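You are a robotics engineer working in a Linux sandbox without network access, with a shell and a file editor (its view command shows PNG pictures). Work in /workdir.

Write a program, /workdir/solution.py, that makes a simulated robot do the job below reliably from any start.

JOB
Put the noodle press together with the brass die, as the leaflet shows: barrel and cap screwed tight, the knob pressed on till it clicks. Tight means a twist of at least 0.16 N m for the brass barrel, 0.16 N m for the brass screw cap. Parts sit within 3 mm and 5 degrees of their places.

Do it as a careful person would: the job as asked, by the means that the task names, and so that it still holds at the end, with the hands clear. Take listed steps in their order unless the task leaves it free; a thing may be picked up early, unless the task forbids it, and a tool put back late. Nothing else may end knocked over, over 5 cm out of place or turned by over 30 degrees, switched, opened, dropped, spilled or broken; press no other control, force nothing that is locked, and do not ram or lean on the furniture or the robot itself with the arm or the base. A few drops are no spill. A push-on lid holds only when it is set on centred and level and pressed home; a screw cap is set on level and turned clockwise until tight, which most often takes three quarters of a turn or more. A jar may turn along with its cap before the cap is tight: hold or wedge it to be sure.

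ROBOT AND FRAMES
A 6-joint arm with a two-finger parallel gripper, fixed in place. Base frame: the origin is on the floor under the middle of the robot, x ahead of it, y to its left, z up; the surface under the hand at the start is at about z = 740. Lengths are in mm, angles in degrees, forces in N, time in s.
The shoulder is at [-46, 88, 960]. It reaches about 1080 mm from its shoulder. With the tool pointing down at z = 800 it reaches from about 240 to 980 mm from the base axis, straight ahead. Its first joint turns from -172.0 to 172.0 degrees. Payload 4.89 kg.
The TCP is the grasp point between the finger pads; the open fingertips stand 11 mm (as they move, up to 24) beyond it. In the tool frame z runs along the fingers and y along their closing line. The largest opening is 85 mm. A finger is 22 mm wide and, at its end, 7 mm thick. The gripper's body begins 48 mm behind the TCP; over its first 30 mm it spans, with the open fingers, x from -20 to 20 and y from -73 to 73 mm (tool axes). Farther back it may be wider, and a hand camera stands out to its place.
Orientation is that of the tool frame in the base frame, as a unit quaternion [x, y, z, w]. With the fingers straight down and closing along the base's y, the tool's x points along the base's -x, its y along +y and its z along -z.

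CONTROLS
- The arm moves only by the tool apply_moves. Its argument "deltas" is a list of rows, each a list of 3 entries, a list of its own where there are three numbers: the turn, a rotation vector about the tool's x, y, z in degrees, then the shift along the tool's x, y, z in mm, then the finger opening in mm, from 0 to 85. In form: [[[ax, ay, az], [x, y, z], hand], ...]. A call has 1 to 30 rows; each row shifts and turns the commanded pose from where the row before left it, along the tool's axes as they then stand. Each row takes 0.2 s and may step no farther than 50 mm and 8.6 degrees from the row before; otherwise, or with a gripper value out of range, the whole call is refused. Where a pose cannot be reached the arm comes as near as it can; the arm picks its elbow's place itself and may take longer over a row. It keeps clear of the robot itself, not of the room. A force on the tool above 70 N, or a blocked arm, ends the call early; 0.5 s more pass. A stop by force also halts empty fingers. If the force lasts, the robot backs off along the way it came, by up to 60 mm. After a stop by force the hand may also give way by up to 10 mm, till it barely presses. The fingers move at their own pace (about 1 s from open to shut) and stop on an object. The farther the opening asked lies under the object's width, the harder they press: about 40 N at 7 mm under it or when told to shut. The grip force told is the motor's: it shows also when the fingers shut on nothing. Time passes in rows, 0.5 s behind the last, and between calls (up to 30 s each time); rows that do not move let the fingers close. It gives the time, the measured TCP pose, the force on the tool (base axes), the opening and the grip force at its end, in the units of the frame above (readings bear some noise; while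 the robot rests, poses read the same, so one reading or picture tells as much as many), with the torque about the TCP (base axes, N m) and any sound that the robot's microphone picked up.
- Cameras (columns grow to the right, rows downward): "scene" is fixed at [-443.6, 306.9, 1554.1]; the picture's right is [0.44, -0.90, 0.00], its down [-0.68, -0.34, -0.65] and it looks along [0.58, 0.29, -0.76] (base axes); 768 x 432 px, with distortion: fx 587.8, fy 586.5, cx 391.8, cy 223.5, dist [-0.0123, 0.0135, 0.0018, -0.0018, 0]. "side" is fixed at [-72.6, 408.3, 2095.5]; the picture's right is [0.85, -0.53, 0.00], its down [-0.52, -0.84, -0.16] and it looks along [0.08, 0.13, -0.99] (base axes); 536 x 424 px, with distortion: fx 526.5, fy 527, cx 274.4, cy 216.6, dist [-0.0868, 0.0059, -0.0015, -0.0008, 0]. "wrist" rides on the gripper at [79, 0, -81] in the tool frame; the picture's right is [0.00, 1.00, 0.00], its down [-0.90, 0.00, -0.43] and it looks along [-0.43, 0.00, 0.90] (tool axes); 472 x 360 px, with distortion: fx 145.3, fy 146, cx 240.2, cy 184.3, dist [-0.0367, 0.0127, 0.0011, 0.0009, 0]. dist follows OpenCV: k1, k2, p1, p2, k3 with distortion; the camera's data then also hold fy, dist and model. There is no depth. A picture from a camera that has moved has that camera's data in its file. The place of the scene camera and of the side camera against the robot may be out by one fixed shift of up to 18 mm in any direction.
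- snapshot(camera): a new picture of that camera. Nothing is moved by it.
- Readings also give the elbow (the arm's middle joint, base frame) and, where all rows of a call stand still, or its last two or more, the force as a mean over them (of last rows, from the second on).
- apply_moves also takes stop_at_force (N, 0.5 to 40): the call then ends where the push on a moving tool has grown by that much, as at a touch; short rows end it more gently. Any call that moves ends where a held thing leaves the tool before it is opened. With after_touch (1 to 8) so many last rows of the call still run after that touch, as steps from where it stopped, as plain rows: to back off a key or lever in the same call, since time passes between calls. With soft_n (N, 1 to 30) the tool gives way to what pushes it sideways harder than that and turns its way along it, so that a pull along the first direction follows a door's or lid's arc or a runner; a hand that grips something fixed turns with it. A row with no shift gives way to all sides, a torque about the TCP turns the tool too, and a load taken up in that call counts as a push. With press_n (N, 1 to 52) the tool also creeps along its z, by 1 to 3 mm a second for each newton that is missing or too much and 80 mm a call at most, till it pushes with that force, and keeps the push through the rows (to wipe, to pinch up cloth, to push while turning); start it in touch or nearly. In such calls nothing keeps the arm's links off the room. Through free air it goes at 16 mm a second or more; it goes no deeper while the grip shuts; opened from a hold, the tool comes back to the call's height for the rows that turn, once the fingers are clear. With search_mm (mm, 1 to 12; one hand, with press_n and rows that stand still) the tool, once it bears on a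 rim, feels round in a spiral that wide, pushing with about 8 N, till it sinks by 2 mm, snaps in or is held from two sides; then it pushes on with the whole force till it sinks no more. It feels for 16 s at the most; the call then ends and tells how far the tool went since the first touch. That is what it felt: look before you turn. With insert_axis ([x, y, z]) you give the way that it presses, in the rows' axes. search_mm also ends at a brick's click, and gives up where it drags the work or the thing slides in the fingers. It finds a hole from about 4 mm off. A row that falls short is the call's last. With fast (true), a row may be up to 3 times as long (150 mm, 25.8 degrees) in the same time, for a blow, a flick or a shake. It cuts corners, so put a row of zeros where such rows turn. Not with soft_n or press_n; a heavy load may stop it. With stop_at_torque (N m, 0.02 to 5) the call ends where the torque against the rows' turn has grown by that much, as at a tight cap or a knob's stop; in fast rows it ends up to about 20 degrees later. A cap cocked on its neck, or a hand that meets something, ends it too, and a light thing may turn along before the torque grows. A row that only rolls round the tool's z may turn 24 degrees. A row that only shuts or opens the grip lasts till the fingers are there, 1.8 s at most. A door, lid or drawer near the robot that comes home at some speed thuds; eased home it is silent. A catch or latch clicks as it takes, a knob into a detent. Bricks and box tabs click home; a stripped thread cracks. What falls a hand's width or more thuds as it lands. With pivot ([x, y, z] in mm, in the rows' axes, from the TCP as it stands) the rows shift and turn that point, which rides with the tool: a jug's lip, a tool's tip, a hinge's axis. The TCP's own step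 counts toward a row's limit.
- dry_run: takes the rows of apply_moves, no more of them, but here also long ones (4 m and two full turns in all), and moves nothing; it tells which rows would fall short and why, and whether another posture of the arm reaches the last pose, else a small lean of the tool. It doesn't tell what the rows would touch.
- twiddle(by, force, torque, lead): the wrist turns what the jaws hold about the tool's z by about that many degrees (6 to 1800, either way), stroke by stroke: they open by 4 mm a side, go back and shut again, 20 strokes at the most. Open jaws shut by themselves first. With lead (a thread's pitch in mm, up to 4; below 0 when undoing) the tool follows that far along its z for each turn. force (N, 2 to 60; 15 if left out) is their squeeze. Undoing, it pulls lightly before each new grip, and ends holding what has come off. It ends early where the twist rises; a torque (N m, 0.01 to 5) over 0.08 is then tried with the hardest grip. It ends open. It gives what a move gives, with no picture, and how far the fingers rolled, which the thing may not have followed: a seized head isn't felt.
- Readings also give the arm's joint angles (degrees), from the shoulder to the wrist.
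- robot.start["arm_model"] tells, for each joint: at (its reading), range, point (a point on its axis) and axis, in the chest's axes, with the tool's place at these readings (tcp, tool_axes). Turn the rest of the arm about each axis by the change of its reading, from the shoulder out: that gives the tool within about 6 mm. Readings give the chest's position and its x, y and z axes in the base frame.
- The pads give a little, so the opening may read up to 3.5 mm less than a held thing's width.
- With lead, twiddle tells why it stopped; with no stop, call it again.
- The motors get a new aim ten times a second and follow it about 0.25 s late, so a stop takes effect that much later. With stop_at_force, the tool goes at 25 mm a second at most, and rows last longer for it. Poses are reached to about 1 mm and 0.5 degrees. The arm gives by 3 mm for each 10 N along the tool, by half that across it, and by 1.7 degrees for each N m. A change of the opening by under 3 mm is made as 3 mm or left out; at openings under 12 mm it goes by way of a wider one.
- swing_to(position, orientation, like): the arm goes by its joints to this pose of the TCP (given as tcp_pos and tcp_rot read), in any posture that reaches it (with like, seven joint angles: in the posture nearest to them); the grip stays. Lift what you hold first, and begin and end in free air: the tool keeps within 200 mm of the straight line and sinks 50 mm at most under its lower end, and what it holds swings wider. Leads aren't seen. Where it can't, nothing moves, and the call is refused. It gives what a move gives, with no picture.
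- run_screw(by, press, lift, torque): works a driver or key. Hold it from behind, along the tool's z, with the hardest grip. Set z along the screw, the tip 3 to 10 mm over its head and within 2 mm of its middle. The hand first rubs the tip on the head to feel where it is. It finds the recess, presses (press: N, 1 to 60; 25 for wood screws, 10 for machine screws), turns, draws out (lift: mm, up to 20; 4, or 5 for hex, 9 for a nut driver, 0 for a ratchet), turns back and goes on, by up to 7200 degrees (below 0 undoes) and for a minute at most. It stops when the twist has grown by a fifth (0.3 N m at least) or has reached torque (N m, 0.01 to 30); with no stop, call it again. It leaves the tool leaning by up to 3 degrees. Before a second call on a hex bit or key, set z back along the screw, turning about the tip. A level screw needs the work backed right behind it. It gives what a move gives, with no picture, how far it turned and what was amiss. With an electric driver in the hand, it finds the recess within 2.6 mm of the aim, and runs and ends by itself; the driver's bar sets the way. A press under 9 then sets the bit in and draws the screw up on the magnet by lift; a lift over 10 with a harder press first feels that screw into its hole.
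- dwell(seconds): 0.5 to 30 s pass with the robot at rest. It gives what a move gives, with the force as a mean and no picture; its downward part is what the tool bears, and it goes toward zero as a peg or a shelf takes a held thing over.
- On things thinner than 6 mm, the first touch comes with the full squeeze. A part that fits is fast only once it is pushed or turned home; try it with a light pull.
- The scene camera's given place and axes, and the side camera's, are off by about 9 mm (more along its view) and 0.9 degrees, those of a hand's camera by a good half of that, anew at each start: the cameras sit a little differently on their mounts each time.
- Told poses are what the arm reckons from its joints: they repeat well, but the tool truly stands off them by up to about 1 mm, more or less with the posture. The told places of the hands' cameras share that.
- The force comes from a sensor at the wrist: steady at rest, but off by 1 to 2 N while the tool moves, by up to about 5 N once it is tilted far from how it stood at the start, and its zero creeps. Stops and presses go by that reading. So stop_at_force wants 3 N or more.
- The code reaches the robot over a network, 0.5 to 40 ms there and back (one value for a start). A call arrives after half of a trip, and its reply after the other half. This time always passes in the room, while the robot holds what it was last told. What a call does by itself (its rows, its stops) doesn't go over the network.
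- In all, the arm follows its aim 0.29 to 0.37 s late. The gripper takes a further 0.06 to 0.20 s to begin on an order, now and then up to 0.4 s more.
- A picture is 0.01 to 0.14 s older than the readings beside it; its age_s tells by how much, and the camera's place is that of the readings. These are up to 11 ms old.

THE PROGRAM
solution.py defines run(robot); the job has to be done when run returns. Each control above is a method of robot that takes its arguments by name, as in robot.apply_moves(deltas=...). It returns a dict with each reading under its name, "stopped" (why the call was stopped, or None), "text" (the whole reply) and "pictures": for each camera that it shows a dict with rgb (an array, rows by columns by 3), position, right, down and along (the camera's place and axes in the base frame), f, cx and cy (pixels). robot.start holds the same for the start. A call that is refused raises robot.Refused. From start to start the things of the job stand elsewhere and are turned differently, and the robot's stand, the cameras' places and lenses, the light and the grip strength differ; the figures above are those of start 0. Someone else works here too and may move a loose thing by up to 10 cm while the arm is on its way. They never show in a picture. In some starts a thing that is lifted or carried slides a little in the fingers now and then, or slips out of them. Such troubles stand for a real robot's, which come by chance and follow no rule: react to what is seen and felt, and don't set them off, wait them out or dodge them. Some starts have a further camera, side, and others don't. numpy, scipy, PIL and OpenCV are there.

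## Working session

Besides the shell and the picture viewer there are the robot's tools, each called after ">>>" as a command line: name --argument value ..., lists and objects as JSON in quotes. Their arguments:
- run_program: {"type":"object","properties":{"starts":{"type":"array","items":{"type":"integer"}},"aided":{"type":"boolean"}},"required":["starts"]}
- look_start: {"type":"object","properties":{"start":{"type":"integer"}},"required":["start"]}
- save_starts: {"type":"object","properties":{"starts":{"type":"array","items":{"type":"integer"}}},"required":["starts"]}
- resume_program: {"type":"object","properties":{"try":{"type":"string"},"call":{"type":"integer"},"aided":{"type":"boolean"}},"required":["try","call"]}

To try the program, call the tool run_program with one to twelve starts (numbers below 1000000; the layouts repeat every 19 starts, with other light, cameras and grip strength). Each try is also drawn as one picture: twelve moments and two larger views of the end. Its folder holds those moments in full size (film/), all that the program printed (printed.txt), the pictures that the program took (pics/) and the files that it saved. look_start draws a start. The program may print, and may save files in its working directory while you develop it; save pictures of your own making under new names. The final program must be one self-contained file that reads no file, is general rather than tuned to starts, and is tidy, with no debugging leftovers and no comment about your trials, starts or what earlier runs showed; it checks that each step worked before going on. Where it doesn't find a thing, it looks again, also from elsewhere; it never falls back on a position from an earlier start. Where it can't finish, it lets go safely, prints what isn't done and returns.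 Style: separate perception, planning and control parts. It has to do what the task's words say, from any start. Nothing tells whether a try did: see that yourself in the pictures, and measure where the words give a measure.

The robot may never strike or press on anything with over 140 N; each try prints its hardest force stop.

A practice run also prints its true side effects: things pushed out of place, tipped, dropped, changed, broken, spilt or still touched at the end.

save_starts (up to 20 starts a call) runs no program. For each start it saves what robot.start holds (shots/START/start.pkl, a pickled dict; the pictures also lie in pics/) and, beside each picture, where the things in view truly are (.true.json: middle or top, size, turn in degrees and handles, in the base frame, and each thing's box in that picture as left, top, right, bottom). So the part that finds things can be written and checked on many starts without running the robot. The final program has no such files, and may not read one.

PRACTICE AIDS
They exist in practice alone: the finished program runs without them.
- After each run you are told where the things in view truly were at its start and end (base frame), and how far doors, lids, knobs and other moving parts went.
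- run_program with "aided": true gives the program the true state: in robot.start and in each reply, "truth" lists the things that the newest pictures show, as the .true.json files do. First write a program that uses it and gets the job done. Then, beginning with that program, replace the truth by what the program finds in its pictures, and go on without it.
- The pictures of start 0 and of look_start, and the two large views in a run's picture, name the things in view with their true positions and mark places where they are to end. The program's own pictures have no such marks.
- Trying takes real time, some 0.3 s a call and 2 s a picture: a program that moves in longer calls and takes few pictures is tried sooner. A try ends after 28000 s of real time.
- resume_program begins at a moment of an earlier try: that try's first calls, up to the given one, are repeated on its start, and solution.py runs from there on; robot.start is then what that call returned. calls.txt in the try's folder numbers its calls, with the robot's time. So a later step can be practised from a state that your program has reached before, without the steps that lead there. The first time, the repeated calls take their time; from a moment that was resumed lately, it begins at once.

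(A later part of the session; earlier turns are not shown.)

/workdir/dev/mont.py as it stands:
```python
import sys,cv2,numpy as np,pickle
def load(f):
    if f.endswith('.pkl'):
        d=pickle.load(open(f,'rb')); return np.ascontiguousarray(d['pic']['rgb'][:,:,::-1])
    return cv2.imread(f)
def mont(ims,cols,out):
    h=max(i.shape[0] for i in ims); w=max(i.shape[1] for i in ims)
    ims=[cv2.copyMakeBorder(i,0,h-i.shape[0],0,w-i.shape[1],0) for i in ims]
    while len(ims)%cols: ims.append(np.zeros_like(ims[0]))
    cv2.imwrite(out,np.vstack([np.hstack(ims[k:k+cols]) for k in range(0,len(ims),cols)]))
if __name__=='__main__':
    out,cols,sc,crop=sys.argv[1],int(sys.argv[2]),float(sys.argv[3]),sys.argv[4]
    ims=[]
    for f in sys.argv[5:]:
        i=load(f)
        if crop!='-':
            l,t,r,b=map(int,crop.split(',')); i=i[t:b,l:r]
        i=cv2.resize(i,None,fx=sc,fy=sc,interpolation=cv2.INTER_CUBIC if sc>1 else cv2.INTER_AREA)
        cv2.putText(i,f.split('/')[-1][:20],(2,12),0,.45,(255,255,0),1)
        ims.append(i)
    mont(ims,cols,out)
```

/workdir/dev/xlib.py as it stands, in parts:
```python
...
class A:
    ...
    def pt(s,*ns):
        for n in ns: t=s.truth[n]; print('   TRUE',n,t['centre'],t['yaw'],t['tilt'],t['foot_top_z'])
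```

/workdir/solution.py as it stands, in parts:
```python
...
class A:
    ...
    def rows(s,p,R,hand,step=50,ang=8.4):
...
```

View /workdir/v/a.png

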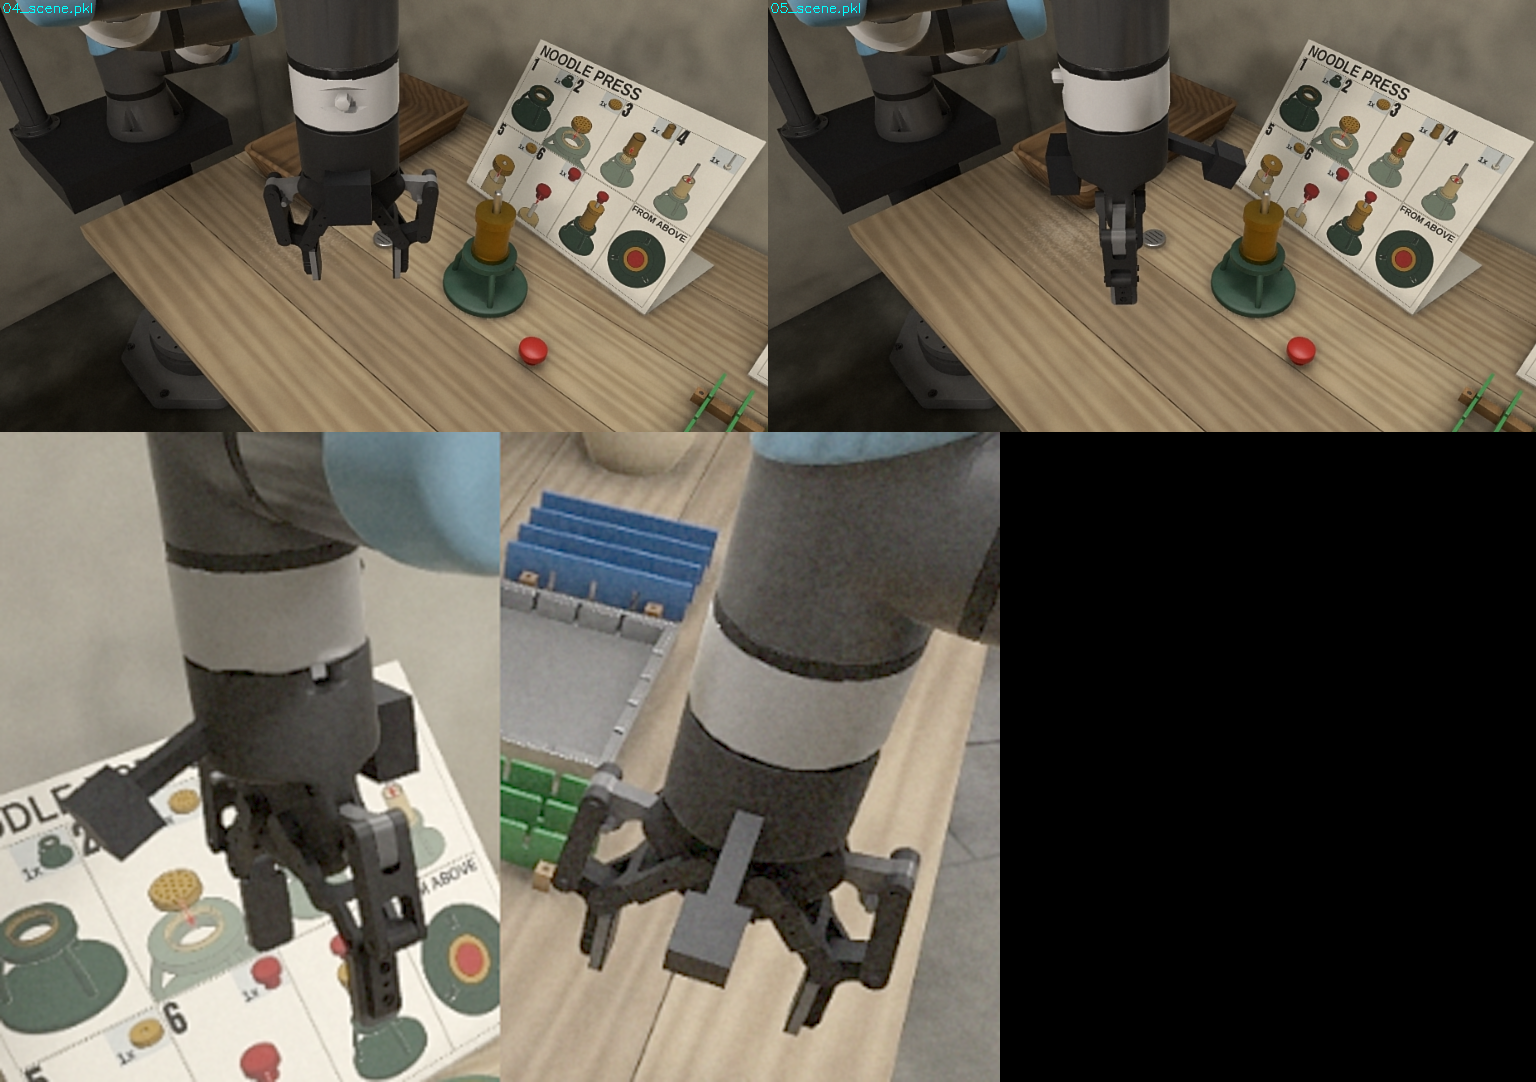

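```bash
mkdir -p /workdir/src && cd /workdir/src && cat > 10_geometry.py <<'E'
# ----------------------------------------------------------------------------
# Geometry
# ----------------------------------------------------------------------------

UP = np.array([0.0, 0.0, 1.0])


def unit(v):
    return v / np.linalg.norm(v)


def heading(angle):
    """The level unit vector at this angle (degrees) from the base's x."""
    return np.array([np.cos(np.radians(angle)), np.sin(np.radians(angle)), 0.0])


def bearing(v):
    return np.degrees(np.arctan2(v[1], v[0]))


def wrap(angle):
    return (angle + 180.0) % 360.0 - 180.0


def at(xy, z):
    return np.array([xy[0], xy[1], z], float)


def span(a, b):
    """Distance between two places, seen from above."""
    return float(np.hypot(a[0] - b[0], a[1] - b[1]))


def turn(rotvec):
    """Rotation matrix of a rotation vector in degrees."""
    return Rotation.from_rotvec(rotvec, degrees=True).as_matrix()


def turn_between(a, b):
    """Rotation vector (degrees, in the axes of a) that takes frame a to frame b."""
    return Rotation.from_matrix(a.T @ b).as_rotvec(degrees=True)


def tilt_to(axis):
    """The smallest rotation that takes UP to this axis."""
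    normal = np.cross(UP, axis)
    size = np.linalg.norm(normal)
    if size < 1e-9:
        return np.eye(3) if axis[2] > 0 else np.diag([1.0, -1.0, -1.0])
    return turn(normal / size * np.degrees(np.arctan2(size, axis[2])))


def pointing_down(yaw, lean=0.0):
    """Tool axes: camera side toward `yaw`; the fingertips lean toward that side by `lean`."""
    x = heading(yaw)
    return np.column_stack([x, np.cross(-UP, x), -UP]) @ turn([0.0, lean, 0.0])


def finger_reach(opening):
    """How far the fingertips stand beyond the TCP."""
    return float(np.interp(opening, [10, 30, 44, 58, 70, 85], [24.4, 23.7, 22.1, 19.5, 16.3, 10.9]))


E
cat > 30_kinematics.py <<'E'
class Kinematics:
    """Closed-form model of the arm with its elbow up, built from the told joint axes."""

    def __init__(self, start):
        model = start["arm_model"]
        points = np.array(model["point"]) + start["chest position"]
        axes = np.array(model["axis"])
        tcp = np.array(model["tcp"]) + start["chest position"]
        side, tool_z = unit(axes[1]), unit(axes[6])
        wrist = points[6] + tool_z * ((points[5] - points[6]) @ tool_z)

        def across(v):
            return np.linalg.norm(v - side * (v @ side))

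        self.base = at(points[0], points[1][2])
        self.upper = across(points[3] - points[1])
        self.fore = across(points[4] - points[3])
        self.offset = (wrist - self.base) @ side
        self.link = across(wrist - points[4])
        self.tool = np.linalg.norm(tcp - wrist)
        self.limits = np.array(model["range"])[[0, 3, 6]]

    def swivel(self, point):
        """Angle of the first joint that puts the wrist over this point."""
        distance = max(span(point, self.base), self.offset + 1.0)
        return bearing(point - self.base) - np.degrees(np.arcsin(self.offset / distance))

    def yaw(self, point, spin):
        """Yaw of a hand over this point when the last joint reads `spin`."""
        return self.swivel(point) + 180.0 - spin

    def solve(self, pos, rot):
        """(last joint's angle, elbow and wrist centres) for a pose; None if it is out of reach."""
        wrist = pos - self.tool * rot[:, 2]
        swivel = self.swivel(wrist)
        out, side = heading(swivel), heading(swivel + 90.0)
        link = unit(np.cross(rot[:, 2], side))
        bend = wrist - self.link * link
        ahead, height = (bend - self.base) @ out, bend[2] - self.base[2]
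        stretch = np.hypot(ahead, height)
        cosine = (stretch ** 2 - self.upper ** 2 - self.fore ** 2) / (2 * self.upper * self.fore)
        elbow_angle = np.degrees(np.arccos(np.clip(cosine, -1.0, 1.0)))
        spin = np.degrees(np.arctan2(np.cross(-link, rot[:, 0]) @ rot[:, 2], -link @ rot[:, 0]))
        angles = np.array([wrap(swivel), elbow_angle, spin])
        margins = np.array([5.0, 10.0, 6.0])
        if ahead < 0 or np.any(angles < self.limits[:, 0] + margins) \
                or np.any(angles > self.limits[:, 1] - margins):
            return None
        rise = np.arctan2(height, ahead) + np.arcsin(self.fore * np.sin(np.radians(elbow_angle)) / stretch)
        elbow = self.base + self.upper * (np.cos(rise) * out + np.sin(rise) * UP)
        return spin, np.array([elbow, self.base + ahead * out + height * UP, bend, wrist])

    def reaches(self, pos, rot):
        return self.solve(pos, rot) is not None

    def within_reach(self, pos, rot):
        """The position itself, or the nearest one toward the base that the arm can reach."""
        inward = unit(at(self.base - pos, 0.0))
        for pull in np.arange(0.0, 250.0, 5.0):
            if self.reaches(pos + pull * inward, rot):
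                return pos + pull * inward
        return pos

    def between(self, start, end):
        """A function giving the poses from one pose to another, the way round the last joint allows."""
        def split(pos, rot):
            tilt = tilt_to(-rot[:, 2])
            neutral = self.yaw(pos - self.tool * rot[:, 2], 0.0)
            yaw = neutral + wrap(bearing((tilt.T @ rot)[:, 0]) - neutral)
            return np.r_[pos, Rotation.from_matrix(tilt).as_rotvec(degrees=True), yaw]

        first, last = split(*start), split(*end)

        def pose(fraction):
            mix = first + fraction * (last - first)
            return mix[:3], turn(mix[3:6]) @ pointing_down(mix[6])

        turned = np.linalg.norm(last[3:6] - first[3:6]) + abs(last[6] - first[6])
        return pose, np.linalg.norm(last[:3] - first[:3]), turned


E
cat > 50_arm.py <<'E'
class Arm:
    """Moves in base coordinates, keeping track of the commanded pose."""

    def __init__(self, robot):
        self.robot = robot
        self.kin = Kinematics(robot.start)
        self.sounds = []
        self._read(robot.start)
        self.jaw = min(85.0, self.opening)
        self.aim = (self.pos, self.rot)

    def _read(self, reply):
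        self.pos = np.array(reply["tcp_pos"], float)
        self.rot = Rotation.from_quat(reply["tcp_rot"]).as_matrix()
        self.opening = reply["opening"]
        self.force = np.array(reply.get("mean force", reply["ft_force"]), float)
        self.torque = np.array(reply["torque"], float)
        self.sounds += re.findall(r"heard: (.*)", reply["text"])
        self.reply = reply
        return reply

    def _row(self, turned=(0, 0, 0), shift=(0, 0, 0)):
        return [[float(v) for v in turned], [float(v) for v in shift], float(self.jaw)]

    def _send(self, rows, **options):
        for first in range(0, len(rows), 30):
            reply = self._read(self.robot.apply_moves(deltas=rows[first:first + 30], **options))
            if reply["stopped"]:
                return reply["stopped"]
        return None

    def _rows(self, pos, rot, step, eased):
        pose, length, turned = self.kin.between(self.aim, (pos, rot))
        count = max(1, int(np.ceil(max(length / step, turned / 8.4))))
        weights = np.r_[0.3, 0.6, np.ones(count - 1), 0.6, 0.3] if eased and count > 1 else np.ones(count)
        rows, (last_pos, last_rot) = [], self.aim
        for fraction in np.cumsum(weights) / weights.sum():
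            next_pos, next_rot = pose(fraction)
            rows.append(self._row(turn_between(last_rot, next_rot), last_rot.T @ (next_pos - last_pos)))
            last_pos, last_rot = next_pos, next_rot
        return rows

    def move(self, pos, rot=None, step=45.0):
        """A move through free air; it ends at rest."""
        rot = self.aim[1] if rot is None else rot
        stopped = self._send(self._rows(pos, rot, step, eased=True) + [self._row()])
        miss, twist = self.pos - pos, turn_between(rot, self.rot)
        if stopped or np.linalg.norm(miss) > 6.0:
            self.aim = (self.pos, self.rot)
            if stopped or np.linalg.norm(miss) > 15.0:
                raise Trouble(f"a move fell short ({stopped})")
            return
        trust = 0.8 if np.linalg.norm(miss) > 0.8 else 0.4
        self.aim = (pos + trust * miss, rot @ turn(twist * (0.8 if np.linalg.norm(twist) > 0.45 else 0.3)))

    def feel(self, pos, force, step=3.0):
        """A slow straight move that ends at a touch. Returns whether it touched."""
        origin, rot = self.aim
        stopped = self._send(self._rows(pos, rot, step, eased=False), stop_at_force=force)
        way = unit(pos - origin)
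        self.aim = (origin + way * ((self.pos - origin) @ way) if stopped else pos, rot)
        return bool(stopped)

    def set_jaw(self, opening):
        self.jaw = float(np.clip(opening, 0.0, 85.0))
        self._send([self._row()])

    def rest(self):
        self._read(self.robot.dwell(seconds=0.5))

    def picture(self, camera="wrist"):
        return self.robot.snapshot(camera=camera)["pictures"][camera]


E
cat > 00_head.py <<'E'
import re

import cv2
import numpy as np
from scipy import ndimage
from scipy.optimize import least_squares
from scipy.spatial.transform import Rotation


class Trouble(Exception):
    """A step did not work out."""


E
cat > ../dev/collect.py <<'E'
import pickle
def run(robot):
    arm=Arm(robot); kin=arm.kin
    T={t['name']:t for t in robot.start['truth']}
    D=[]
    def snap(name):
        r=robot.snapshot(camera='wrist')
        for t in r['truth']: T[t['name']]=t
        sol=kin.solve(arm.pos,arm.rot)
        print(name,arm.pos,np.round(arm.aim[0]-arm.pos,2),arm.reply['joint angles'][6],sol and np.round(sol[0],1),sol and np.round(sol[1][0]-arm.reply['elbow']))
        D.append(dict(name=name,pic=r['pictures']['wrist'],pos=arm.pos,rot=arm.rot,opening=arm.opening,truth=dict(T),seen=[t['name'] for t in r['truth']]))
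    S=np.array(T['press stand']['centre'])
    arm.move(at(arm.pos,max(arm.pos[2],1030)))
    def over(P,spin,out,z):
        R=pointing_down(kin.yaw(P,spin))
        return kin.within_reach(at(P+R[:,0]*(out-79),z),R),R
    p,R=over(S,-90,190,1030); arm.move(p,R)
    for spin in (-90,0,90):
        arm.move(*over(S,spin,190,985)); snap(f'high{spin}')
    for spin in (130,0,-130):
        arm.move(*over(S,spin,0,890)); snap(f'low{spin}')
    for n,h in (('brass noodle die',10),('brass barrel',75),('plunger',108),('brass screw cap',14),('red knob',30)):
        P=np.array(T[n]['centre'])
        spin=0 if span(P,kin.base)<780 else 70
        p,R=over(P,spin,0,890); arm.move(p,R); snap('top '+n)
        P=np.array(T[n]['centre'])
        p=kin.within_reach(at(P,890),R); arm.move(p,R)
        near=min(span(p,T[k]['centre']) for k in ('plunger','press stand','brass barrel') if k!=n)
        if near>140: arm.move(at(p,740+h+35))
        snap('hover '+n); arm.move(p)
    pickle.dump(dict(start=robot.start,D=D),open('data.pkl','wb'))
E
cat 00_head.py 10_geometry.py 30_kinematics.py 50_arm.py ../dev/collect.py > ../solution.py
```

```text
(no output)
```

>>> run_program --starts '[2,11]' --aided true

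```text
start 2: the program ran to its end; ended at 69 s after 43 calls; force stops 0; side effects: none; picture: runs/010_start2/film.png
truly, at the start (base frame, mm): press stand middle [522.0, 543.0, 781.0], turned -152.0 degrees; brass noodle die middle [502.0, 869.0, 745.0], turned -8.0 degrees; plunger middle [728.0, 470.0, 794.0], turned 45.0 degrees; brass barrel middle [556.0, 707.0, 777.0], turned -29.0 degrees; brass screw cap middle [375.0, 649.0, 747.0], turned -54.0 degrees; red knob middle [591.0, 382.0, 755.0], turned -178.0 degrees
truly, at the end (base frame, mm): press stand middle [522.0, 543.0, 781.0], turned -152.0 degrees; brass noodle die middle [502.0, 869.0, 745.0], turned -8.0 degrees; plunger middle [728.0, 470.0, 794.0], turned 45.0 degrees; brass barrel middle [556.0, 707.0, 777.0], turned -29.0 degrees; brass screw cap middle [375.0, 649.0, 747.0], turned -54.0 degrees; red knob middle [591.0, 382.0, 755.0], turned -178.0 degrees; long green strip middle [783.0, 334.0, 764.0], turned 45.0 degrees; long green strip middle [809.0, 308.0, 764.0], turned 45.0 degrees; long green strip middle [834.0, 283.0, 764.0], turned 45.0 degrees; steel ribbon die middle [407.0, 718.0, 745.0], turned -45.0 degrees; noodle press leaflet middle [786.0, 746.0, 873.0], turned -56.0 degrees; slotted pan middle [948.0, 170.0, 754.0], turned -45.0 degrees
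high-90 [591.6 456.5 985. ] [-0.05 -0.02  0.  ] -98.9 -99.0 [ 3. -6. -1.]
high0 [435.3 472.9 985.5] [ 0.1   0.35 -0.3 ] -0.2 -0.1 [ 4. -5. -0.]
high90 [452.5 629.9 984.6] [-0.01 -0.22  0.24] 99.0 98.9 [ 5. -4. -0.]
low130 [520.4 464.3 890.1] [-0.06 -0.17 -0.06] 124.5 124.4 [ 4. -6. -0.]
low0 [583.9 592.7 890.1] [-0.18 -0.14 -0.06] 0.0 0.1 [ 4. -5. -0.]
low-130 [444.5 558.  890.3] [ 0.01  0.23 -0.18] -124.8 -124.6 [ 5. -5. -0.]
top brass noodle die [528.5 767.6 889.9] [0.2  0.04 0.06] 64.9 65.0 [ 5. -5. -0.]
hover brass noodle die [467.9 802.3 890.3] [ 0.06 -0.09 -0.18] 69.3 69.3 [ 6. -4. -1.]
top brass barrel [628.5 674.9 890. ] [-0.19 -0.01  0.  ] 65.2 65.2 [ 5. -5. -0.]
hover brass barrel [555.8 707.1 850.5] [ 0.12 -0.06 -0.3 ] 70.1 70.0 [ 5. -5.  1.]
top plunger [785.  415.2 889.9] [-0.28 -0.23  0.06] 64.8 64.7 [ 3. -6.  0.]
hover plunger [728.2 470.4 883. ] [-0.12 -0.24  0.  ] 70.0 70.0 [ 3. -6.  0.]
top brass screw cap [422.4 713.1 889.9] [-0.18 -0.41  0.06] 0.2 0.3 [ 5. -4. -1.]
hover brass screw cap [374.9 649.5 789.1] [ 0.06 -0.3  -0.06] 0.2 0.3 [ 5. -4. -1.]
top red knob [664.1 414.3 888.4] [-0.18 -0.06  0.32] 0.0 0.0 [ 3. -7.  0.]
hover red knob [590.5 382.1 805. ] [ 0.3  -0.06  0.  ] -0.1 -0.1 [ 3. -7. -1.]

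start 11: the program ran to its end; ended at 70 s after 44 calls; force stops 0; side effects: none; picture: runs/010_start11/film.png
truly, at the start (base frame, mm): press stand middle [111.0, 839.0, 781.0], turned -27.0 degrees; brass noodle die middle [-2.0, 695.0, 745.0], turned -88.0 degrees; plunger middle [319.0, 823.0, 794.0], turned -110.0 degrees; brass barrel middle [-44.0, 875.0, 768.0], turned -75.0 degrees; brass screw cap middle [99.0, 601.0, 747.0], turned -47.0 degrees; red knob middle [266.0, 675.0, 755.0], turned -103.0 degrees
truly, at the end (base frame, mm): press stand middle [111.0, 839.0, 781.0], turned -27.0 degrees; brass noodle die middle [-2.0, 695.0, 745.0], turned -88.0 degrees; plunger middle [319.0, 823.0, 794.0], turned -110.0 degrees; brass barrel middle [-44.0, 875.0, 768.0], turned -75.0 degrees; brass screw cap middle [99.0, 601.0, 747.0], turned -47.0 degrees; red knob middle [266.0, 675.0, 755.0], turned -103.0 degrees; long green strip middle [418.0, 790.0, 764.0], turned 90.0 degrees; long green strip middle [454.0, 790.0, 764.0], turned 90.0 degrees; long green strip middle [490.0, 790.0, 764.0], turned 90.0 degrees; slotted pan middle [650.0, 790.0, 754.0], turned 0.0 degrees; steel ribbon die middle [-120.0, 795.0, 745.0], turned 0.0 degrees; noodle press leaflet middle [130.0, 1101.0, 873.0], turned 0.0 degrees
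high-90 [219.8 814.2 985.4] [-0.1   0.1  -0.08] -97.8 -97.8 [ 7. -3. -1.]
high0 [ 86.3 731.2 984.8] [ 0.23 -0.3   0.12] 0.0 -0.1 [ 7. -2. -0.]
high90 [  2.5 863.2 985. ] [0.12 0.07 0.  ] 97.6 97.6 [ 7.  0. -1.]
low130 [159.5 776.1 890. ] [-0.34  0.06  0.  ] 125.4 125.5 [ 7. -2.  0.]
low0 [127.1 901.3 889.9] [ 0.05 -0.11  0.06] -0.2 -0.2 [ 6. -1. -1.]
low-130 [ 40.9 803.4 890.3] [-0.04 -0.42 -0.18] -125.8 -125.8 [ 6. -1.  0.]
top brass noodle die [  6.7 773.9 890.3] [-0.29 -0.2  -0.18] -0.1 -0.1 [ 7. -0. -0.]
hover brass noodle die [ -2.2 695.4 784.7] [ 0.12 -0.24  0.18] -0.1 -0.1 [ 7. -0. -0.]
top brass barrel [ 31.8 899.5 890.2] [-0.41 -0.03 -0.12] 65.5 65.5 [ 7. -1.  1.]
hover brass barrel [-43.2 875.1 849.9] [-0.16 -0.02  0.02] 70.3 70.2 [ 7. -1.  0.]
top plunger [397.6 814.1 890.3] [-0.06  0.05 -0.18] 64.8 64.8 [ 6. -4.  0.]
hover plunger [319.  823.1 882.6] [ 0.   -0.06  0.24] 70.1 70.2 [ 6. -3.  0.]
top brass screw cap [121.5 676.  890.4] [ 0.01  0.14 -0.08] 0.0 -0.0 [ 6. -2. -0.]
hover brass screw cap [ 98.7 601.1 788.4] [ 0.18 -0.06  0.36] 0.1 0.0 [ 7. -2. -0.]
top red knob [302.8 745.7 889.4] [ 0.04 -0.18  0.12] 0.0 -0.0 [ 6. -3. -0.]
hover red knob [266.5 675.3 805. ] [-0.3  -0.18  0.  ] -0.2 -0.1 [ 6. -3. -0.]
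```

```bash
cd /workdir/src; sed -i '/print(name/d' ../dev/collect.py; cat 00_head.py 10_geometry.py 30_kinematics.py 50_arm.py ../dev/collect.py > ../solution.py
```

```text
(no output)
```

>>> run_program --starts '[19,20,22,23,27,29,31,33,34,17]' --aided true

```text
start 19: the program ran to its end; ended at 66 s after 43 calls; force stops 0; side effects: none; picture: runs/011_start19/film.png
truly, at the start (base frame, mm): press stand middle [8.0, 659.0, 781.0], turned 98.0 degrees; brass noodle die middle [-111.0, 538.0, 745.0], turned 77.0 degrees; plunger middle [154.0, 582.0, 794.0], turned 55.0 degrees; brass barrel middle [-186.0, 743.0, 768.0], turned -98.0 degrees; brass screw cap middle [18.0, 487.0, 747.0], turned 57.0 degrees; red knob middle [282.0, 558.0, 755.0], turned -11.0 degrees; steel ribbon die middle [-170.0, 645.0, 745.0], turned 0.0 degrees; long green strip middle [368.0, 640.0, 764.0], turned 90.0 degrees; noodle press leaflet middle [112.0, 891.0, 873.0], turned -2.0 degrees
truly, at the end (base frame, mm): press stand middle [-36.0, 709.0, 781.0], turned 98.0 degrees; brass noodle die middle [-111.0, 538.0, 745.0], turned 77.0 degrees; plunger middle [154.0, 582.0, 794.0], turned 55.0 degrees; brass barrel middle [-186.0, 743.0, 768.0], turned -98.0 degrees; brass screw cap middle [18.0, 487.0, 747.0], turned 57.0 degrees; red knob middle [282.0, 558.0, 755.0], turned -11.0 degrees; long green strip middle [368.0, 640.0, 764.0], turned 90.0 degrees; long green strip middle [404.0, 640.0, 764.0], turned 90.0 degrees; long green strip middle [440.0, 640.0, 764.0], turned 90.0 degrees; slotted pan middle [600.0, 640.0, 754.0], turned 0.0 degrees; noodle press leaflet middle [112.0, 891.0, 873.0], turned -2.0 degrees

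start 20: the program ran to its end; ended at 67 s after 44 calls; force stops 0; side effects: none; picture: runs/011_start20/film.png
truly, at the start (base frame, mm): press stand middle [-7.0, 781.0, 781.0], turned 12.0 degrees; brass noodle die middle [126.0, 673.0, 745.0], turned -88.0 degrees; plunger middle [297.0, 678.0, 794.0], turned 6.0 degrees; brass barrel middle [-78.0, 572.0, 768.0], turned -103.0 degrees; brass screw cap middle [130.0, 582.0, 747.0], turned -56.0 degrees; red knob middle [320.0, 830.0, 755.0], turned -144.0 degrees; steel ribbon die middle [-170.0, 745.0, 745.0], turned 0.0 degrees
truly, at the end (base frame, mm): press stand middle [-7.0, 781.0, 781.0], turned 12.0 degrees; brass noodle die middle [126.0, 673.0, 745.0], turned -88.0 degrees; plunger middle [297.0, 678.0, 794.0], turned 6.0 degrees; brass barrel middle [-78.0, 572.0, 768.0], turned -103.0 degrees; brass screw cap middle [130.0, 582.0, 747.0], turned -56.0 degrees; red knob middle [320.0, 830.0, 755.0], turned -144.0 degrees; long green strip middle [368.0, 740.0, 764.0], turned 90.0 degrees; long green strip middle [404.0, 740.0, 764.0], turned 90.0 degrees; long green strip middle [440.0, 740.0, 764.0], turned 90.0 degrees; slotted pan middle [600.0, 740.0, 754.0], turned 0.0 degrees; proving grid leaflet middle [600.0, 1009.0, 873.0], turned 0.0 degrees; noodle press leaflet middle [44.0, 1051.0, 873.0], turned -6.0 degrees

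start 22: the program ran to its end; ended at 62 s after 42 calls; force stops 0; side effects: none; picture: runs/011_start22/film.png
truly, at the start (base frame, mm): press stand middle [823.0, 182.0, 781.0], turned -2.0 degrees; brass noodle die middle [621.0, 254.0, 745.0], turned 171.0 degrees; plunger middle [711.0, 3.0, 794.0], turned -171.0 degrees; brass barrel middle [699.0, 245.0, 777.0], turned -15.0 degrees; brass screw cap middle [886.0, 36.0, 747.0], turned -155.0 degrees; red knob middle [958.0, 119.0, 755.0], turned -40.0 degrees; dough trough middle [390.0, 315.0, 775.0], turned 2.0 degrees; steel ribbon die middle [630.0, 145.0, 745.0], turned 0.0 degrees
truly, at the end (base frame, mm): press stand middle [823.0, 182.0, 781.0], turned -2.0 degrees; brass noodle die middle [621.0, 254.0, 745.0], turned 171.0 degrees; plunger middle [711.0, 3.0, 794.0], turned -171.0 degrees; brass barrel middle [699.0, 245.0, 777.0], turned -15.0 degrees; brass screw cap middle [886.0, 36.0, 747.0], turned -155.0 degrees; red knob middle [958.0, 119.0, 755.0], turned -40.0 degrees; long green strip middle [1168.0, 140.0, 764.0], turned 90.0 degrees; long green strip middle [1204.0, 140.0, 764.0], turned 90.0 degrees; long green strip middle [1240.0, 140.0, 764.0], turned 90.0 degrees; noodle press leaflet middle [844.0, 439.0, 873.0], turned -9.0 degrees; steel ribbon die middle [630.0, 145.0, 745.0], turned 0.0 degrees

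start 23: the program ran to its end; ended at 65 s after 42 calls; force stops 0; side effects: none; picture: runs/011_start23/film.png
truly, at the start (base frame, mm): press stand middle [7.0, 769.0, 781.0], turned 5.0 degrees; brass noodle die middle [-147.0, 670.0, 745.0], turned -30.0 degrees; plunger middle [186.0, 770.0, 794.0], turned -179.0 degrees; brass barrel middle [-191.0, 830.0, 768.0], turned -156.0 degrees; brass screw cap middle [170.0, 686.0, 747.0], turned 151.0 degrees; red knob middle [245.0, 732.0, 755.0], turned 89.0 degrees; long green strip middle [368.0, 740.0, 764.0], turned 90.0 degrees; long green strip middle [404.0, 740.0, 764.0], turned 90.0 degrees; long green strip middle [440.0, 740.0, 764.0], turned 90.0 degrees
truly, at the end (base frame, mm): press stand middle [7.0, 769.0, 781.0], turned 5.0 degrees; brass noodle die middle [-147.0, 670.0, 745.0], turned -30.0 degrees; plunger middle [186.0, 770.0, 794.0], turned -179.0 degrees; brass barrel middle [-191.0, 830.0, 768.0], turned -156.0 degrees; brass screw cap middle [170.0, 686.0, 747.0], turned 151.0 degrees; red knob middle [245.0, 732.0, 755.0], turned 89.0 degrees; long green strip middle [368.0, 740.0, 764.0], turned 90.0 degrees; long green strip middle [404.0, 740.0, 764.0], turned 90.0 degrees; long green strip middle [440.0, 740.0, 764.0], turned 90.0 degrees; slotted pan middle [600.0, 740.0, 754.0], turned 0.0 degrees; noodle press leaflet middle [-12.0, 1026.0, 873.0], turned 3.0 degrees; steel ribbon die middle [-170.0, 745.0, 745.0], turned 0.0 degrees

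start 27: the program ran to its end; ended at 72 s after 44 calls; force stops 0; side effects: none; picture: runs/011_start27/film.png
truly, at the start (base frame, mm): press stand middle [46.0, 749.0, 781.0], turned -9.0 degrees; brass noodle die middle [-3.0, 606.0, 745.0], turned 103.0 degrees; plunger middle [301.0, 858.0, 794.0], turned -91.0 degrees; brass barrel middle [-155.0, 788.0, 768.0], turned -36.0 degrees; brass screw cap middle [76.0, 515.0, 747.0], turned 161.0 degrees; red knob middle [116.0, 614.0, 755.0], turned -43.0 degrees; long green strip middle [490.0, 690.0, 764.0], turned 90.0 degrees; long green strip middle [454.0, 690.0, 764.0], turned 90.0 degrees; long green strip middle [418.0, 690.0, 764.0], turned 90.0 degrees
truly, at the end (base frame, mm): press stand middle [46.0, 749.0, 781.0], turned -9.0 degrees; brass noodle die middle [-3.0, 606.0, 745.0], turned 103.0 degrees; plunger middle [301.0, 858.0, 794.0], turned -91.0 degrees; brass barrel middle [-155.0, 788.0, 768.0], turned -36.0 degrees; brass screw cap middle [76.0, 515.0, 747.0], turned 161.0 degrees; red knob middle [116.0, 614.0, 755.0], turned -43.0 degrees; steel ribbon die middle [-120.0, 695.0, 745.0], turned 0.0 degrees; long green strip middle [418.0, 690.0, 764.0], turned 90.0 degrees; long green strip middle [454.0, 690.0, 764.0], turned 90.0 degrees; noodle press leaflet middle [23.0, 977.0, 873.0], turned 9.0 degrees; long green strip middle [490.0, 690.0, 764.0], turned 90.0 degrees

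start 29: the program ran to its end; ended at 64 s after 42 calls; force stops 0; side effects: none; picture: runs/011_start29/film.png
truly, at the start (base frame, mm): press stand middle [81.0, 739.0, 781.0], turned -75.0 degrees; brass noodle die middle [-68.0, 585.0, 745.0], turned 146.0 degrees; plunger middle [44.0, 601.0, 794.0], turned -94.0 degrees; brass barrel middle [-84.0, 786.0, 768.0], turned 57.0 degrees; brass screw cap middle [249.0, 720.0, 747.0], turned 62.0 degrees; red knob middle [169.0, 610.0, 755.0], turned -17.0 degrees
truly, at the end (base frame, mm): press stand middle [81.0, 739.0, 781.0], turned -75.0 degrees; brass noodle die middle [-68.0, 585.0, 745.0], turned 146.0 degrees; plunger middle [44.0, 601.0, 794.0], turned -94.0 degrees; brass barrel middle [-84.0, 786.0, 768.0], turned 57.0 degrees; brass screw cap middle [249.0, 720.0, 747.0], turned 62.0 degrees; red knob middle [169.0, 610.0, 755.0], turned -17.0 degrees; long green strip middle [368.0, 690.0, 764.0], turned 90.0 degrees; long green strip middle [404.0, 690.0, 764.0], turned 90.0 degrees; long green strip middle [440.0, 690.0, 764.0], turned 90.0 degrees; noodle press leaflet middle [87.0, 952.0, 873.0], turned 1.0 degrees; steel ribbon die middle [-170.0, 695.0, 745.0], turned 0.0 degrees

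start 31: the program ran to its end; ended at 64 s after 43 calls; force stops 0; side effects: none; picture: runs/011_start31/film.png
truly, at the start (base frame, mm): press stand middle [491.0, 449.0, 781.0], turned -45.0 degrees; brass noodle die middle [437.0, 612.0, 745.0], turned -142.0 degrees; plunger middle [602.0, 343.0, 794.0], turned -111.0 degrees; brass barrel middle [400.0, 321.0, 768.0], turned -64.0 degrees; brass screw cap middle [342.0, 476.0, 747.0], turned 38.0 degrees; red knob middle [644.0, 283.0, 755.0], turned -108.0 degrees; long green strip middle [738.0, 167.0, 764.0], turned 45.0 degrees; long green strip middle [764.0, 142.0, 764.0], turned 45.0 degrees; long green strip middle [713.0, 192.0, 764.0], turned 45.0 degrees; slotted pan middle [877.0, 28.0, 754.0], turned -45.0 degrees
truly, at the end (base frame, mm): press stand middle [491.0, 449.0, 781.0], turned -45.0 degrees; brass noodle die middle [437.0, 612.0, 745.0], turned -142.0 degrees; plunger middle [602.0, 343.0, 794.0], turned -111.0 degrees; brass barrel middle [400.0, 321.0, 768.0], turned -64.0 degrees; brass screw cap middle [342.0, 476.0, 747.0], turned 38.0 degrees; red knob middle [644.0, 283.0, 755.0], turned -108.0 degrees; long green strip middle [713.0, 192.0, 764.0], turned 45.0 degrees; long green strip middle [738.0, 167.0, 764.0], turned 45.0 degrees; long green strip middle [764.0, 142.0, 764.0], turned 45.0 degrees; noodle press leaflet middle [667.0, 625.0, 873.0], turned -45.0 degrees; slotted pan middle [877.0, 28.0, 754.0], turned -45.0 degrees; proving grid leaflet middle [1067.0, 218.0, 873.0], turned -45.0 degrees; steel ribbon die middle [336.0, 576.0, 745.0], turned -45.0 degrees

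start 33: the program ran to its end; ended at 66 s after 44 calls; force stops 0; side effects: none; picture: runs/011_start33/film.png
truly, at the start (base frame, mm): press stand middle [437.0, 480.0, 781.0], turned -30.0 degrees; brass noodle die middle [233.0, 554.0, 745.0], turned 116.0 degrees; plunger middle [399.0, 282.0, 794.0], turned -97.0 degrees; brass barrel middle [381.0, 649.0, 768.0], turned -101.0 degrees; brass screw cap middle [549.0, 353.0, 747.0], turned 49.0 degrees; red knob middle [280.0, 417.0, 755.0], turned 11.0 degrees; long green strip middle [677.0, 228.0, 764.0], turned 45.0 degrees; long green strip middle [703.0, 202.0, 764.0], turned 45.0 degrees; long green strip middle [728.0, 177.0, 764.0], turned 45.0 degrees
truly, at the end (base frame, mm): press stand middle [437.0, 480.0, 781.0], turned -30.0 degrees; brass noodle die middle [233.0, 554.0, 745.0], turned 116.0 degrees; plunger middle [399.0, 282.0, 794.0], turned -97.0 degrees; brass barrel middle [381.0, 649.0, 768.0], turned -101.0 degrees; brass screw cap middle [549.0, 353.0, 747.0], turned 49.0 degrees; red knob middle [280.0, 417.0, 755.0], turned 11.0 degrees; steel ribbon die middle [301.0, 612.0, 745.0], turned -45.0 degrees; noodle press leaflet middle [699.0, 578.0, 873.0], turned -41.0 degrees

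start 34: the program ran to its end; ended at 60 s after 41 calls; force stops 0; side effects: none; picture: runs/011_start34/film.png
truly, at the start (base frame, mm): press stand middle [-18.0, 691.0, 781.0], turned 160.0 degrees; brass noodle die middle [-149.0, 714.0, 745.0], turned 170.0 degrees; plunger middle [133.0, 769.0, 794.0], turned 142.0 degrees; brass barrel middle [195.0, 640.0, 768.0], turned -78.0 degrees; brass screw cap middle [241.0, 753.0, 747.0], turned 85.0 degrees; red knob middle [272.0, 600.0, 755.0], turned 177.0 degrees; steel ribbon die middle [-170.0, 645.0, 745.0], turned 0.0 degrees; dough trough middle [-410.0, 815.0, 775.0], turned 2.0 degrees
truly, at the end (base frame, mm): press stand middle [-18.0, 691.0, 781.0], turned 160.0 degrees; brass noodle die middle [-149.0, 714.0, 745.0], turned 170.0 degrees; plunger middle [133.0, 769.0, 794.0], turned 142.0 degrees; brass barrel middle [195.0, 640.0, 768.0], turned -78.0 degrees; brass screw cap middle [241.0, 753.0, 747.0], turned 85.0 degrees; red knob middle [272.0, 600.0, 755.0], turned 177.0 degrees; long green strip middle [368.0, 640.0, 764.0], turned 90.0 degrees; long green strip middle [404.0, 640.0, 764.0], turned 90.0 degrees; long green strip middle [440.0, 640.0, 764.0], turned 90.0 degrees; slotted pan middle [600.0, 640.0, 754.0], turned 0.0 degrees; noodle press leaflet middle [81.0, 937.0, 873.0], turned 7.0 degrees; proving grid leaflet middle [600.0, 909.0, 873.0], turned 0.0 degrees

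start 17: the program ran to its end; ended at 62 s after 42 calls; force stops 0; side effects: none; picture: runs/011_start17/film.png
truly, at the start (base frame, mm): press stand middle [193.0, 678.0, 781.0], turned 96.0 degrees; brass noodle die middle [-15.0, 719.0, 745.0], turned 95.0 degrees; plunger middle [38.0, 455.0, 794.0], turned 123.0 degrees; brass barrel middle [-148.0, 757.0, 768.0], turned 87.0 degrees; brass screw cap middle [127.0, 469.0, 747.0], turned 150.0 degrees; red knob middle [361.0, 644.0, 755.0], turned 95.0 degrees
truly, at the end (base frame, mm): press stand middle [193.0, 678.0, 781.0], turned 96.0 degrees; brass noodle die middle [-15.0, 719.0, 745.0], turned 95.0 degrees; plunger middle [38.0, 455.0, 794.0], turned 123.0 degrees; brass barrel middle [-148.0, 757.0, 768.0], turned 87.0 degrees; brass screw cap middle [127.0, 469.0, 747.0], turned 150.0 degrees; red knob middle [361.0, 644.0, 755.0], turned 95.0 degrees; long green strip middle [418.0, 640.0, 764.0], turned 90.0 degrees; long green strip middle [454.0, 640.0, 764.0], turned 90.0 degrees; long green strip middle [490.0, 640.0, 764.0], turned 90.0 degrees; slotted pan middle [650.0, 640.0, 754.0], turned 0.0 degrees; noodle press leaflet middle [124.0, 927.0, 873.0], turned -10.0 degrees; proving grid leaflet middle [650.0, 909.0, 873.0], turned 0.0 degrees
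```

```bash
cd /workdir; cat > dev/data.py <<'E'
import pickle,glob,re,numpy as np,cv2,sys
sys.path.insert(0,'/workdir/dev')
from mont import mont
def sets():
    out={}
    for f in sorted(glob.glob('/workdir/runs/*/data.pkl')):
        out[int(re.search(r'start(\d+)',f).group(1))]=pickle.load(open(f,'rb'))
    return out
def bgr(p): return np.ascontiguousarray(p['rgb'][:,:,::-1])
def lib(*parts):
    import types
    m=types.ModuleType('sol'); sys.modules['sol']=m
    src=''.join(open(f).read() for f in sorted(glob.glob('/workdir/src/*.py')))
    open('/tmp/sol.py','w').write(src)
    exec(compile(src,'/tmp/sol.py','exec'),m.__dict__); return m
E
python3 - <<'E'
import sys; sys.path.insert(0,'dev')
from data import *
S=sets(); print(list(S))
mont([bgr(S[k]['D'][j]['pic']) for k,j in zip(S,[0,1,2,3,4,5,1,4,0,2,1,4])],4,'v/a.png')
E
```

```text
[11, 2, 17, 19, 20, 22, 23, 27, 29, 31, 33, 34]
```

View /workdir/v/a.png

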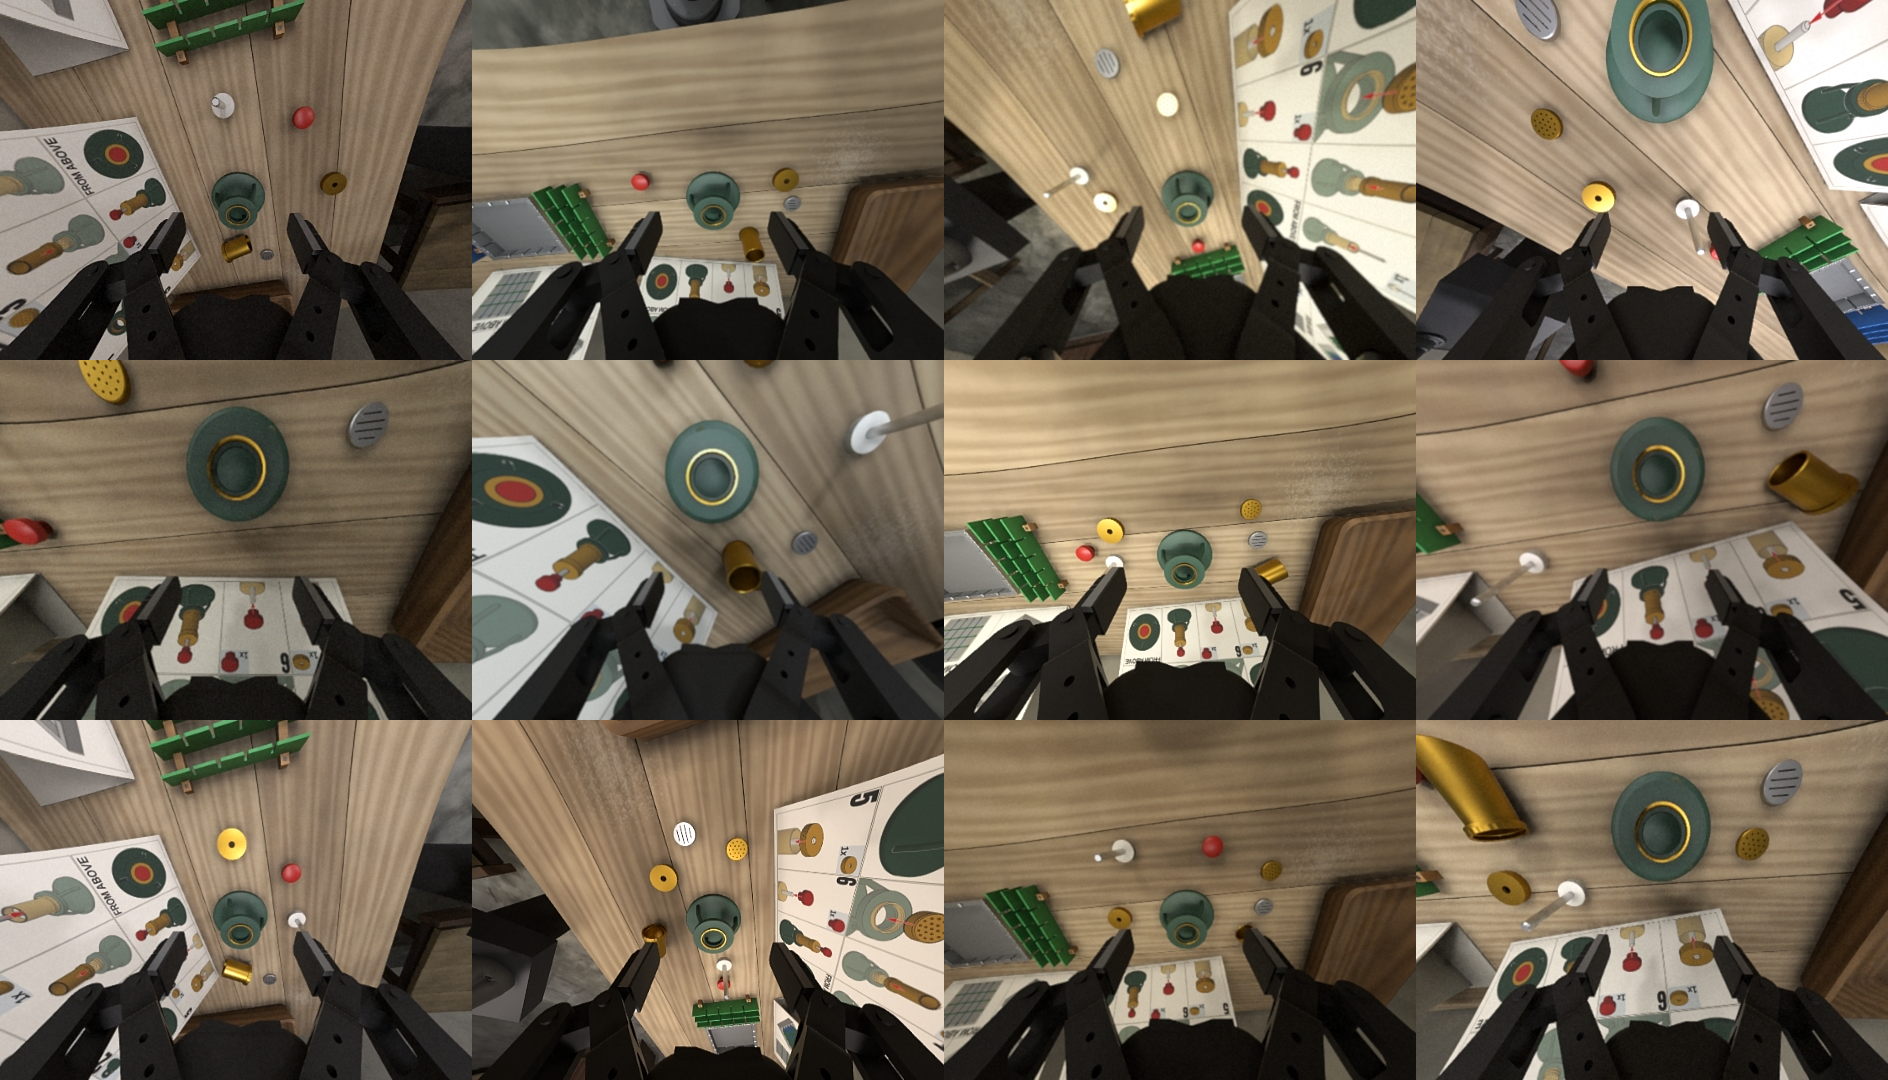

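```bash
cd /workdir; cat > /tmp/c.py <<'E'
import sys; sys.path.insert(0,'dev')
from data import *
S=sets()
def proj(pic,P):
    R=np.array([pic['right'],pic['down'],pic['along']]); q=(P-pic['position'])@R.T
    x,y=q[...,0]/q[...,2],q[...,1]/q[...,2]; k1,k2,p1,p2,k3=pic['dist']; r=x*x+y*y; s=1+k1*r+k2*r*r
    return np.stack([pic['f']*(x*s+2*p1*x*y+p2*(r+2*x*x))+pic['cx'],pic['fy']*(y*s+p1*(r+2*y*y)+2*p2*x*y)+pic['cy']],-1),q[...,2]
cols={'brass noodle die':(0,200,255),'brass screw cap':(0,160,255),'brass barrel':(0,110,160),'red knob':(0,0,255),'plunger':(255,0,255),'steel ribbon die':(255,128,0),'press stand':(0,160,0),'dough trough':(40,60,110),'noodle press leaflet':(150,150,150),'wood':(0,0,0)}
A=np.full((700,1500,3),255,np.uint8)
rng=np.random.default_rng(0)
for k,s in S.items():
  for d in s['D']:
    pic=d['pic']; im=cv2.GaussianBlur(pic['rgb'].astype(np.float32),(0,0),.8)+4
    F=np.dstack([np.log(im[...,0]/im[...,1]),np.log(im[...,2]/im[...,1]),np.log(im[...,1])])
    t=F[:200].reshape(-1,3); t=t[(t[:,0]>.03)&(t[:,0]<.4)&(t[:,1]<-.15)&(t[:,1]>-.6)&(t[:,2]>4)]
    w=np.median(t,0)
    if d['name']=='high0': print(k,np.round(w,2),np.round(np.exp(w[2])))
    F-=w
    for n,c in cols.items():
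        if n=='wood':
            f=t[rng.integers(len(t),size=25)]-w
        else:
            if n not in d['truth']: continue
            T=d['truth'][n]; P=np.array(T['centre'])+rng.uniform(-9,9,(14,3))*[1,1,0]
            P[:,2]=T['foot_top_z'][1]-2
            if n=='plunger': P[:,2]=750
            if n=='press stand': P[:,2]=745; a=rng.uniform(0,7,14); P[:,0]+=50*np.cos(a); P[:,1]+=50*np.sin(a)
            if n=='dough trough': P+=rng.uniform(-80,80,(14,3))*[1,1,0]
            if n.endswith('leaflet'): P[:,2]=850; P+=rng.uniform(-60,60,(14,3))*[1,1,0]
            if n=='brass barrel': P[:,2]=775
            uv,z=proj(pic,P); ok=(z>0)&(uv[:,0]>5)&(uv[:,0]<465)&(uv[:,1]>5)&(uv[:,1]<205)
            if ok.sum()<10: continue
            f=F[uv[ok,1].astype(int),uv[ok,0].astype(int)]
        for u,v,L in f:
            cv2.circle(A,(int(300+u*350),int(250-v*250)),1,c,-1)
            cv2.circle(A,(int(1200+L*200),int(250-v*250)),1,c,-1)
for x in (-.5,-.25,0,.25,.5,1): cv2.line(A,(int(300+x*350),0),(int(300+x*350),700),(200,200,200)); cv2.putText(A,f'u{x}',(int(300+x*350),690),0,.4,0)
for x in (-1,-.5,0,.5,1): cv2.line(A,(int(1200+x*200),0),(int(1200+x*200),700),(200,200,200)); cv2.putText(A,f'L{x}',(int(1200+x*200),690),0,.4,0)
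for y in (-1.5,-1,-.5,-.25,0,.25,.5): cv2.line(A,(0,int(250-y*250)),(1500,int(250-y*250)),(200,200,200)); cv2.putText(A,f'v{y}',(0,int(250-y*250)),0,.4,0)
cv2.imwrite('v/a.png',A)
E
python3 /tmp/c.py
```

```text
11 [ 0.16 -0.2   4.76] 117.0
2 [ 0.11 -0.21  4.88] 132.0
17 [ 0.14 -0.27  4.99] 147.0
19 [ 0.13 -0.17  4.96] 143.0
20 [ 0.13 -0.23  4.71] 111.0
22 [ 0.1  -0.17  4.65] 104.0
23 [ 0.14 -0.26  5.  ] 149.0
27 [ 0.17 -0.22  4.83] 126.0
29 [ 0.15 -0.19  4.89] 133.0
31 [ 0.18 -0.25  4.89] 133.0
33 [ 0.17 -0.29  4.7 ] 110.0
34 [ 0.14 -0.22  4.85] 128.0
```

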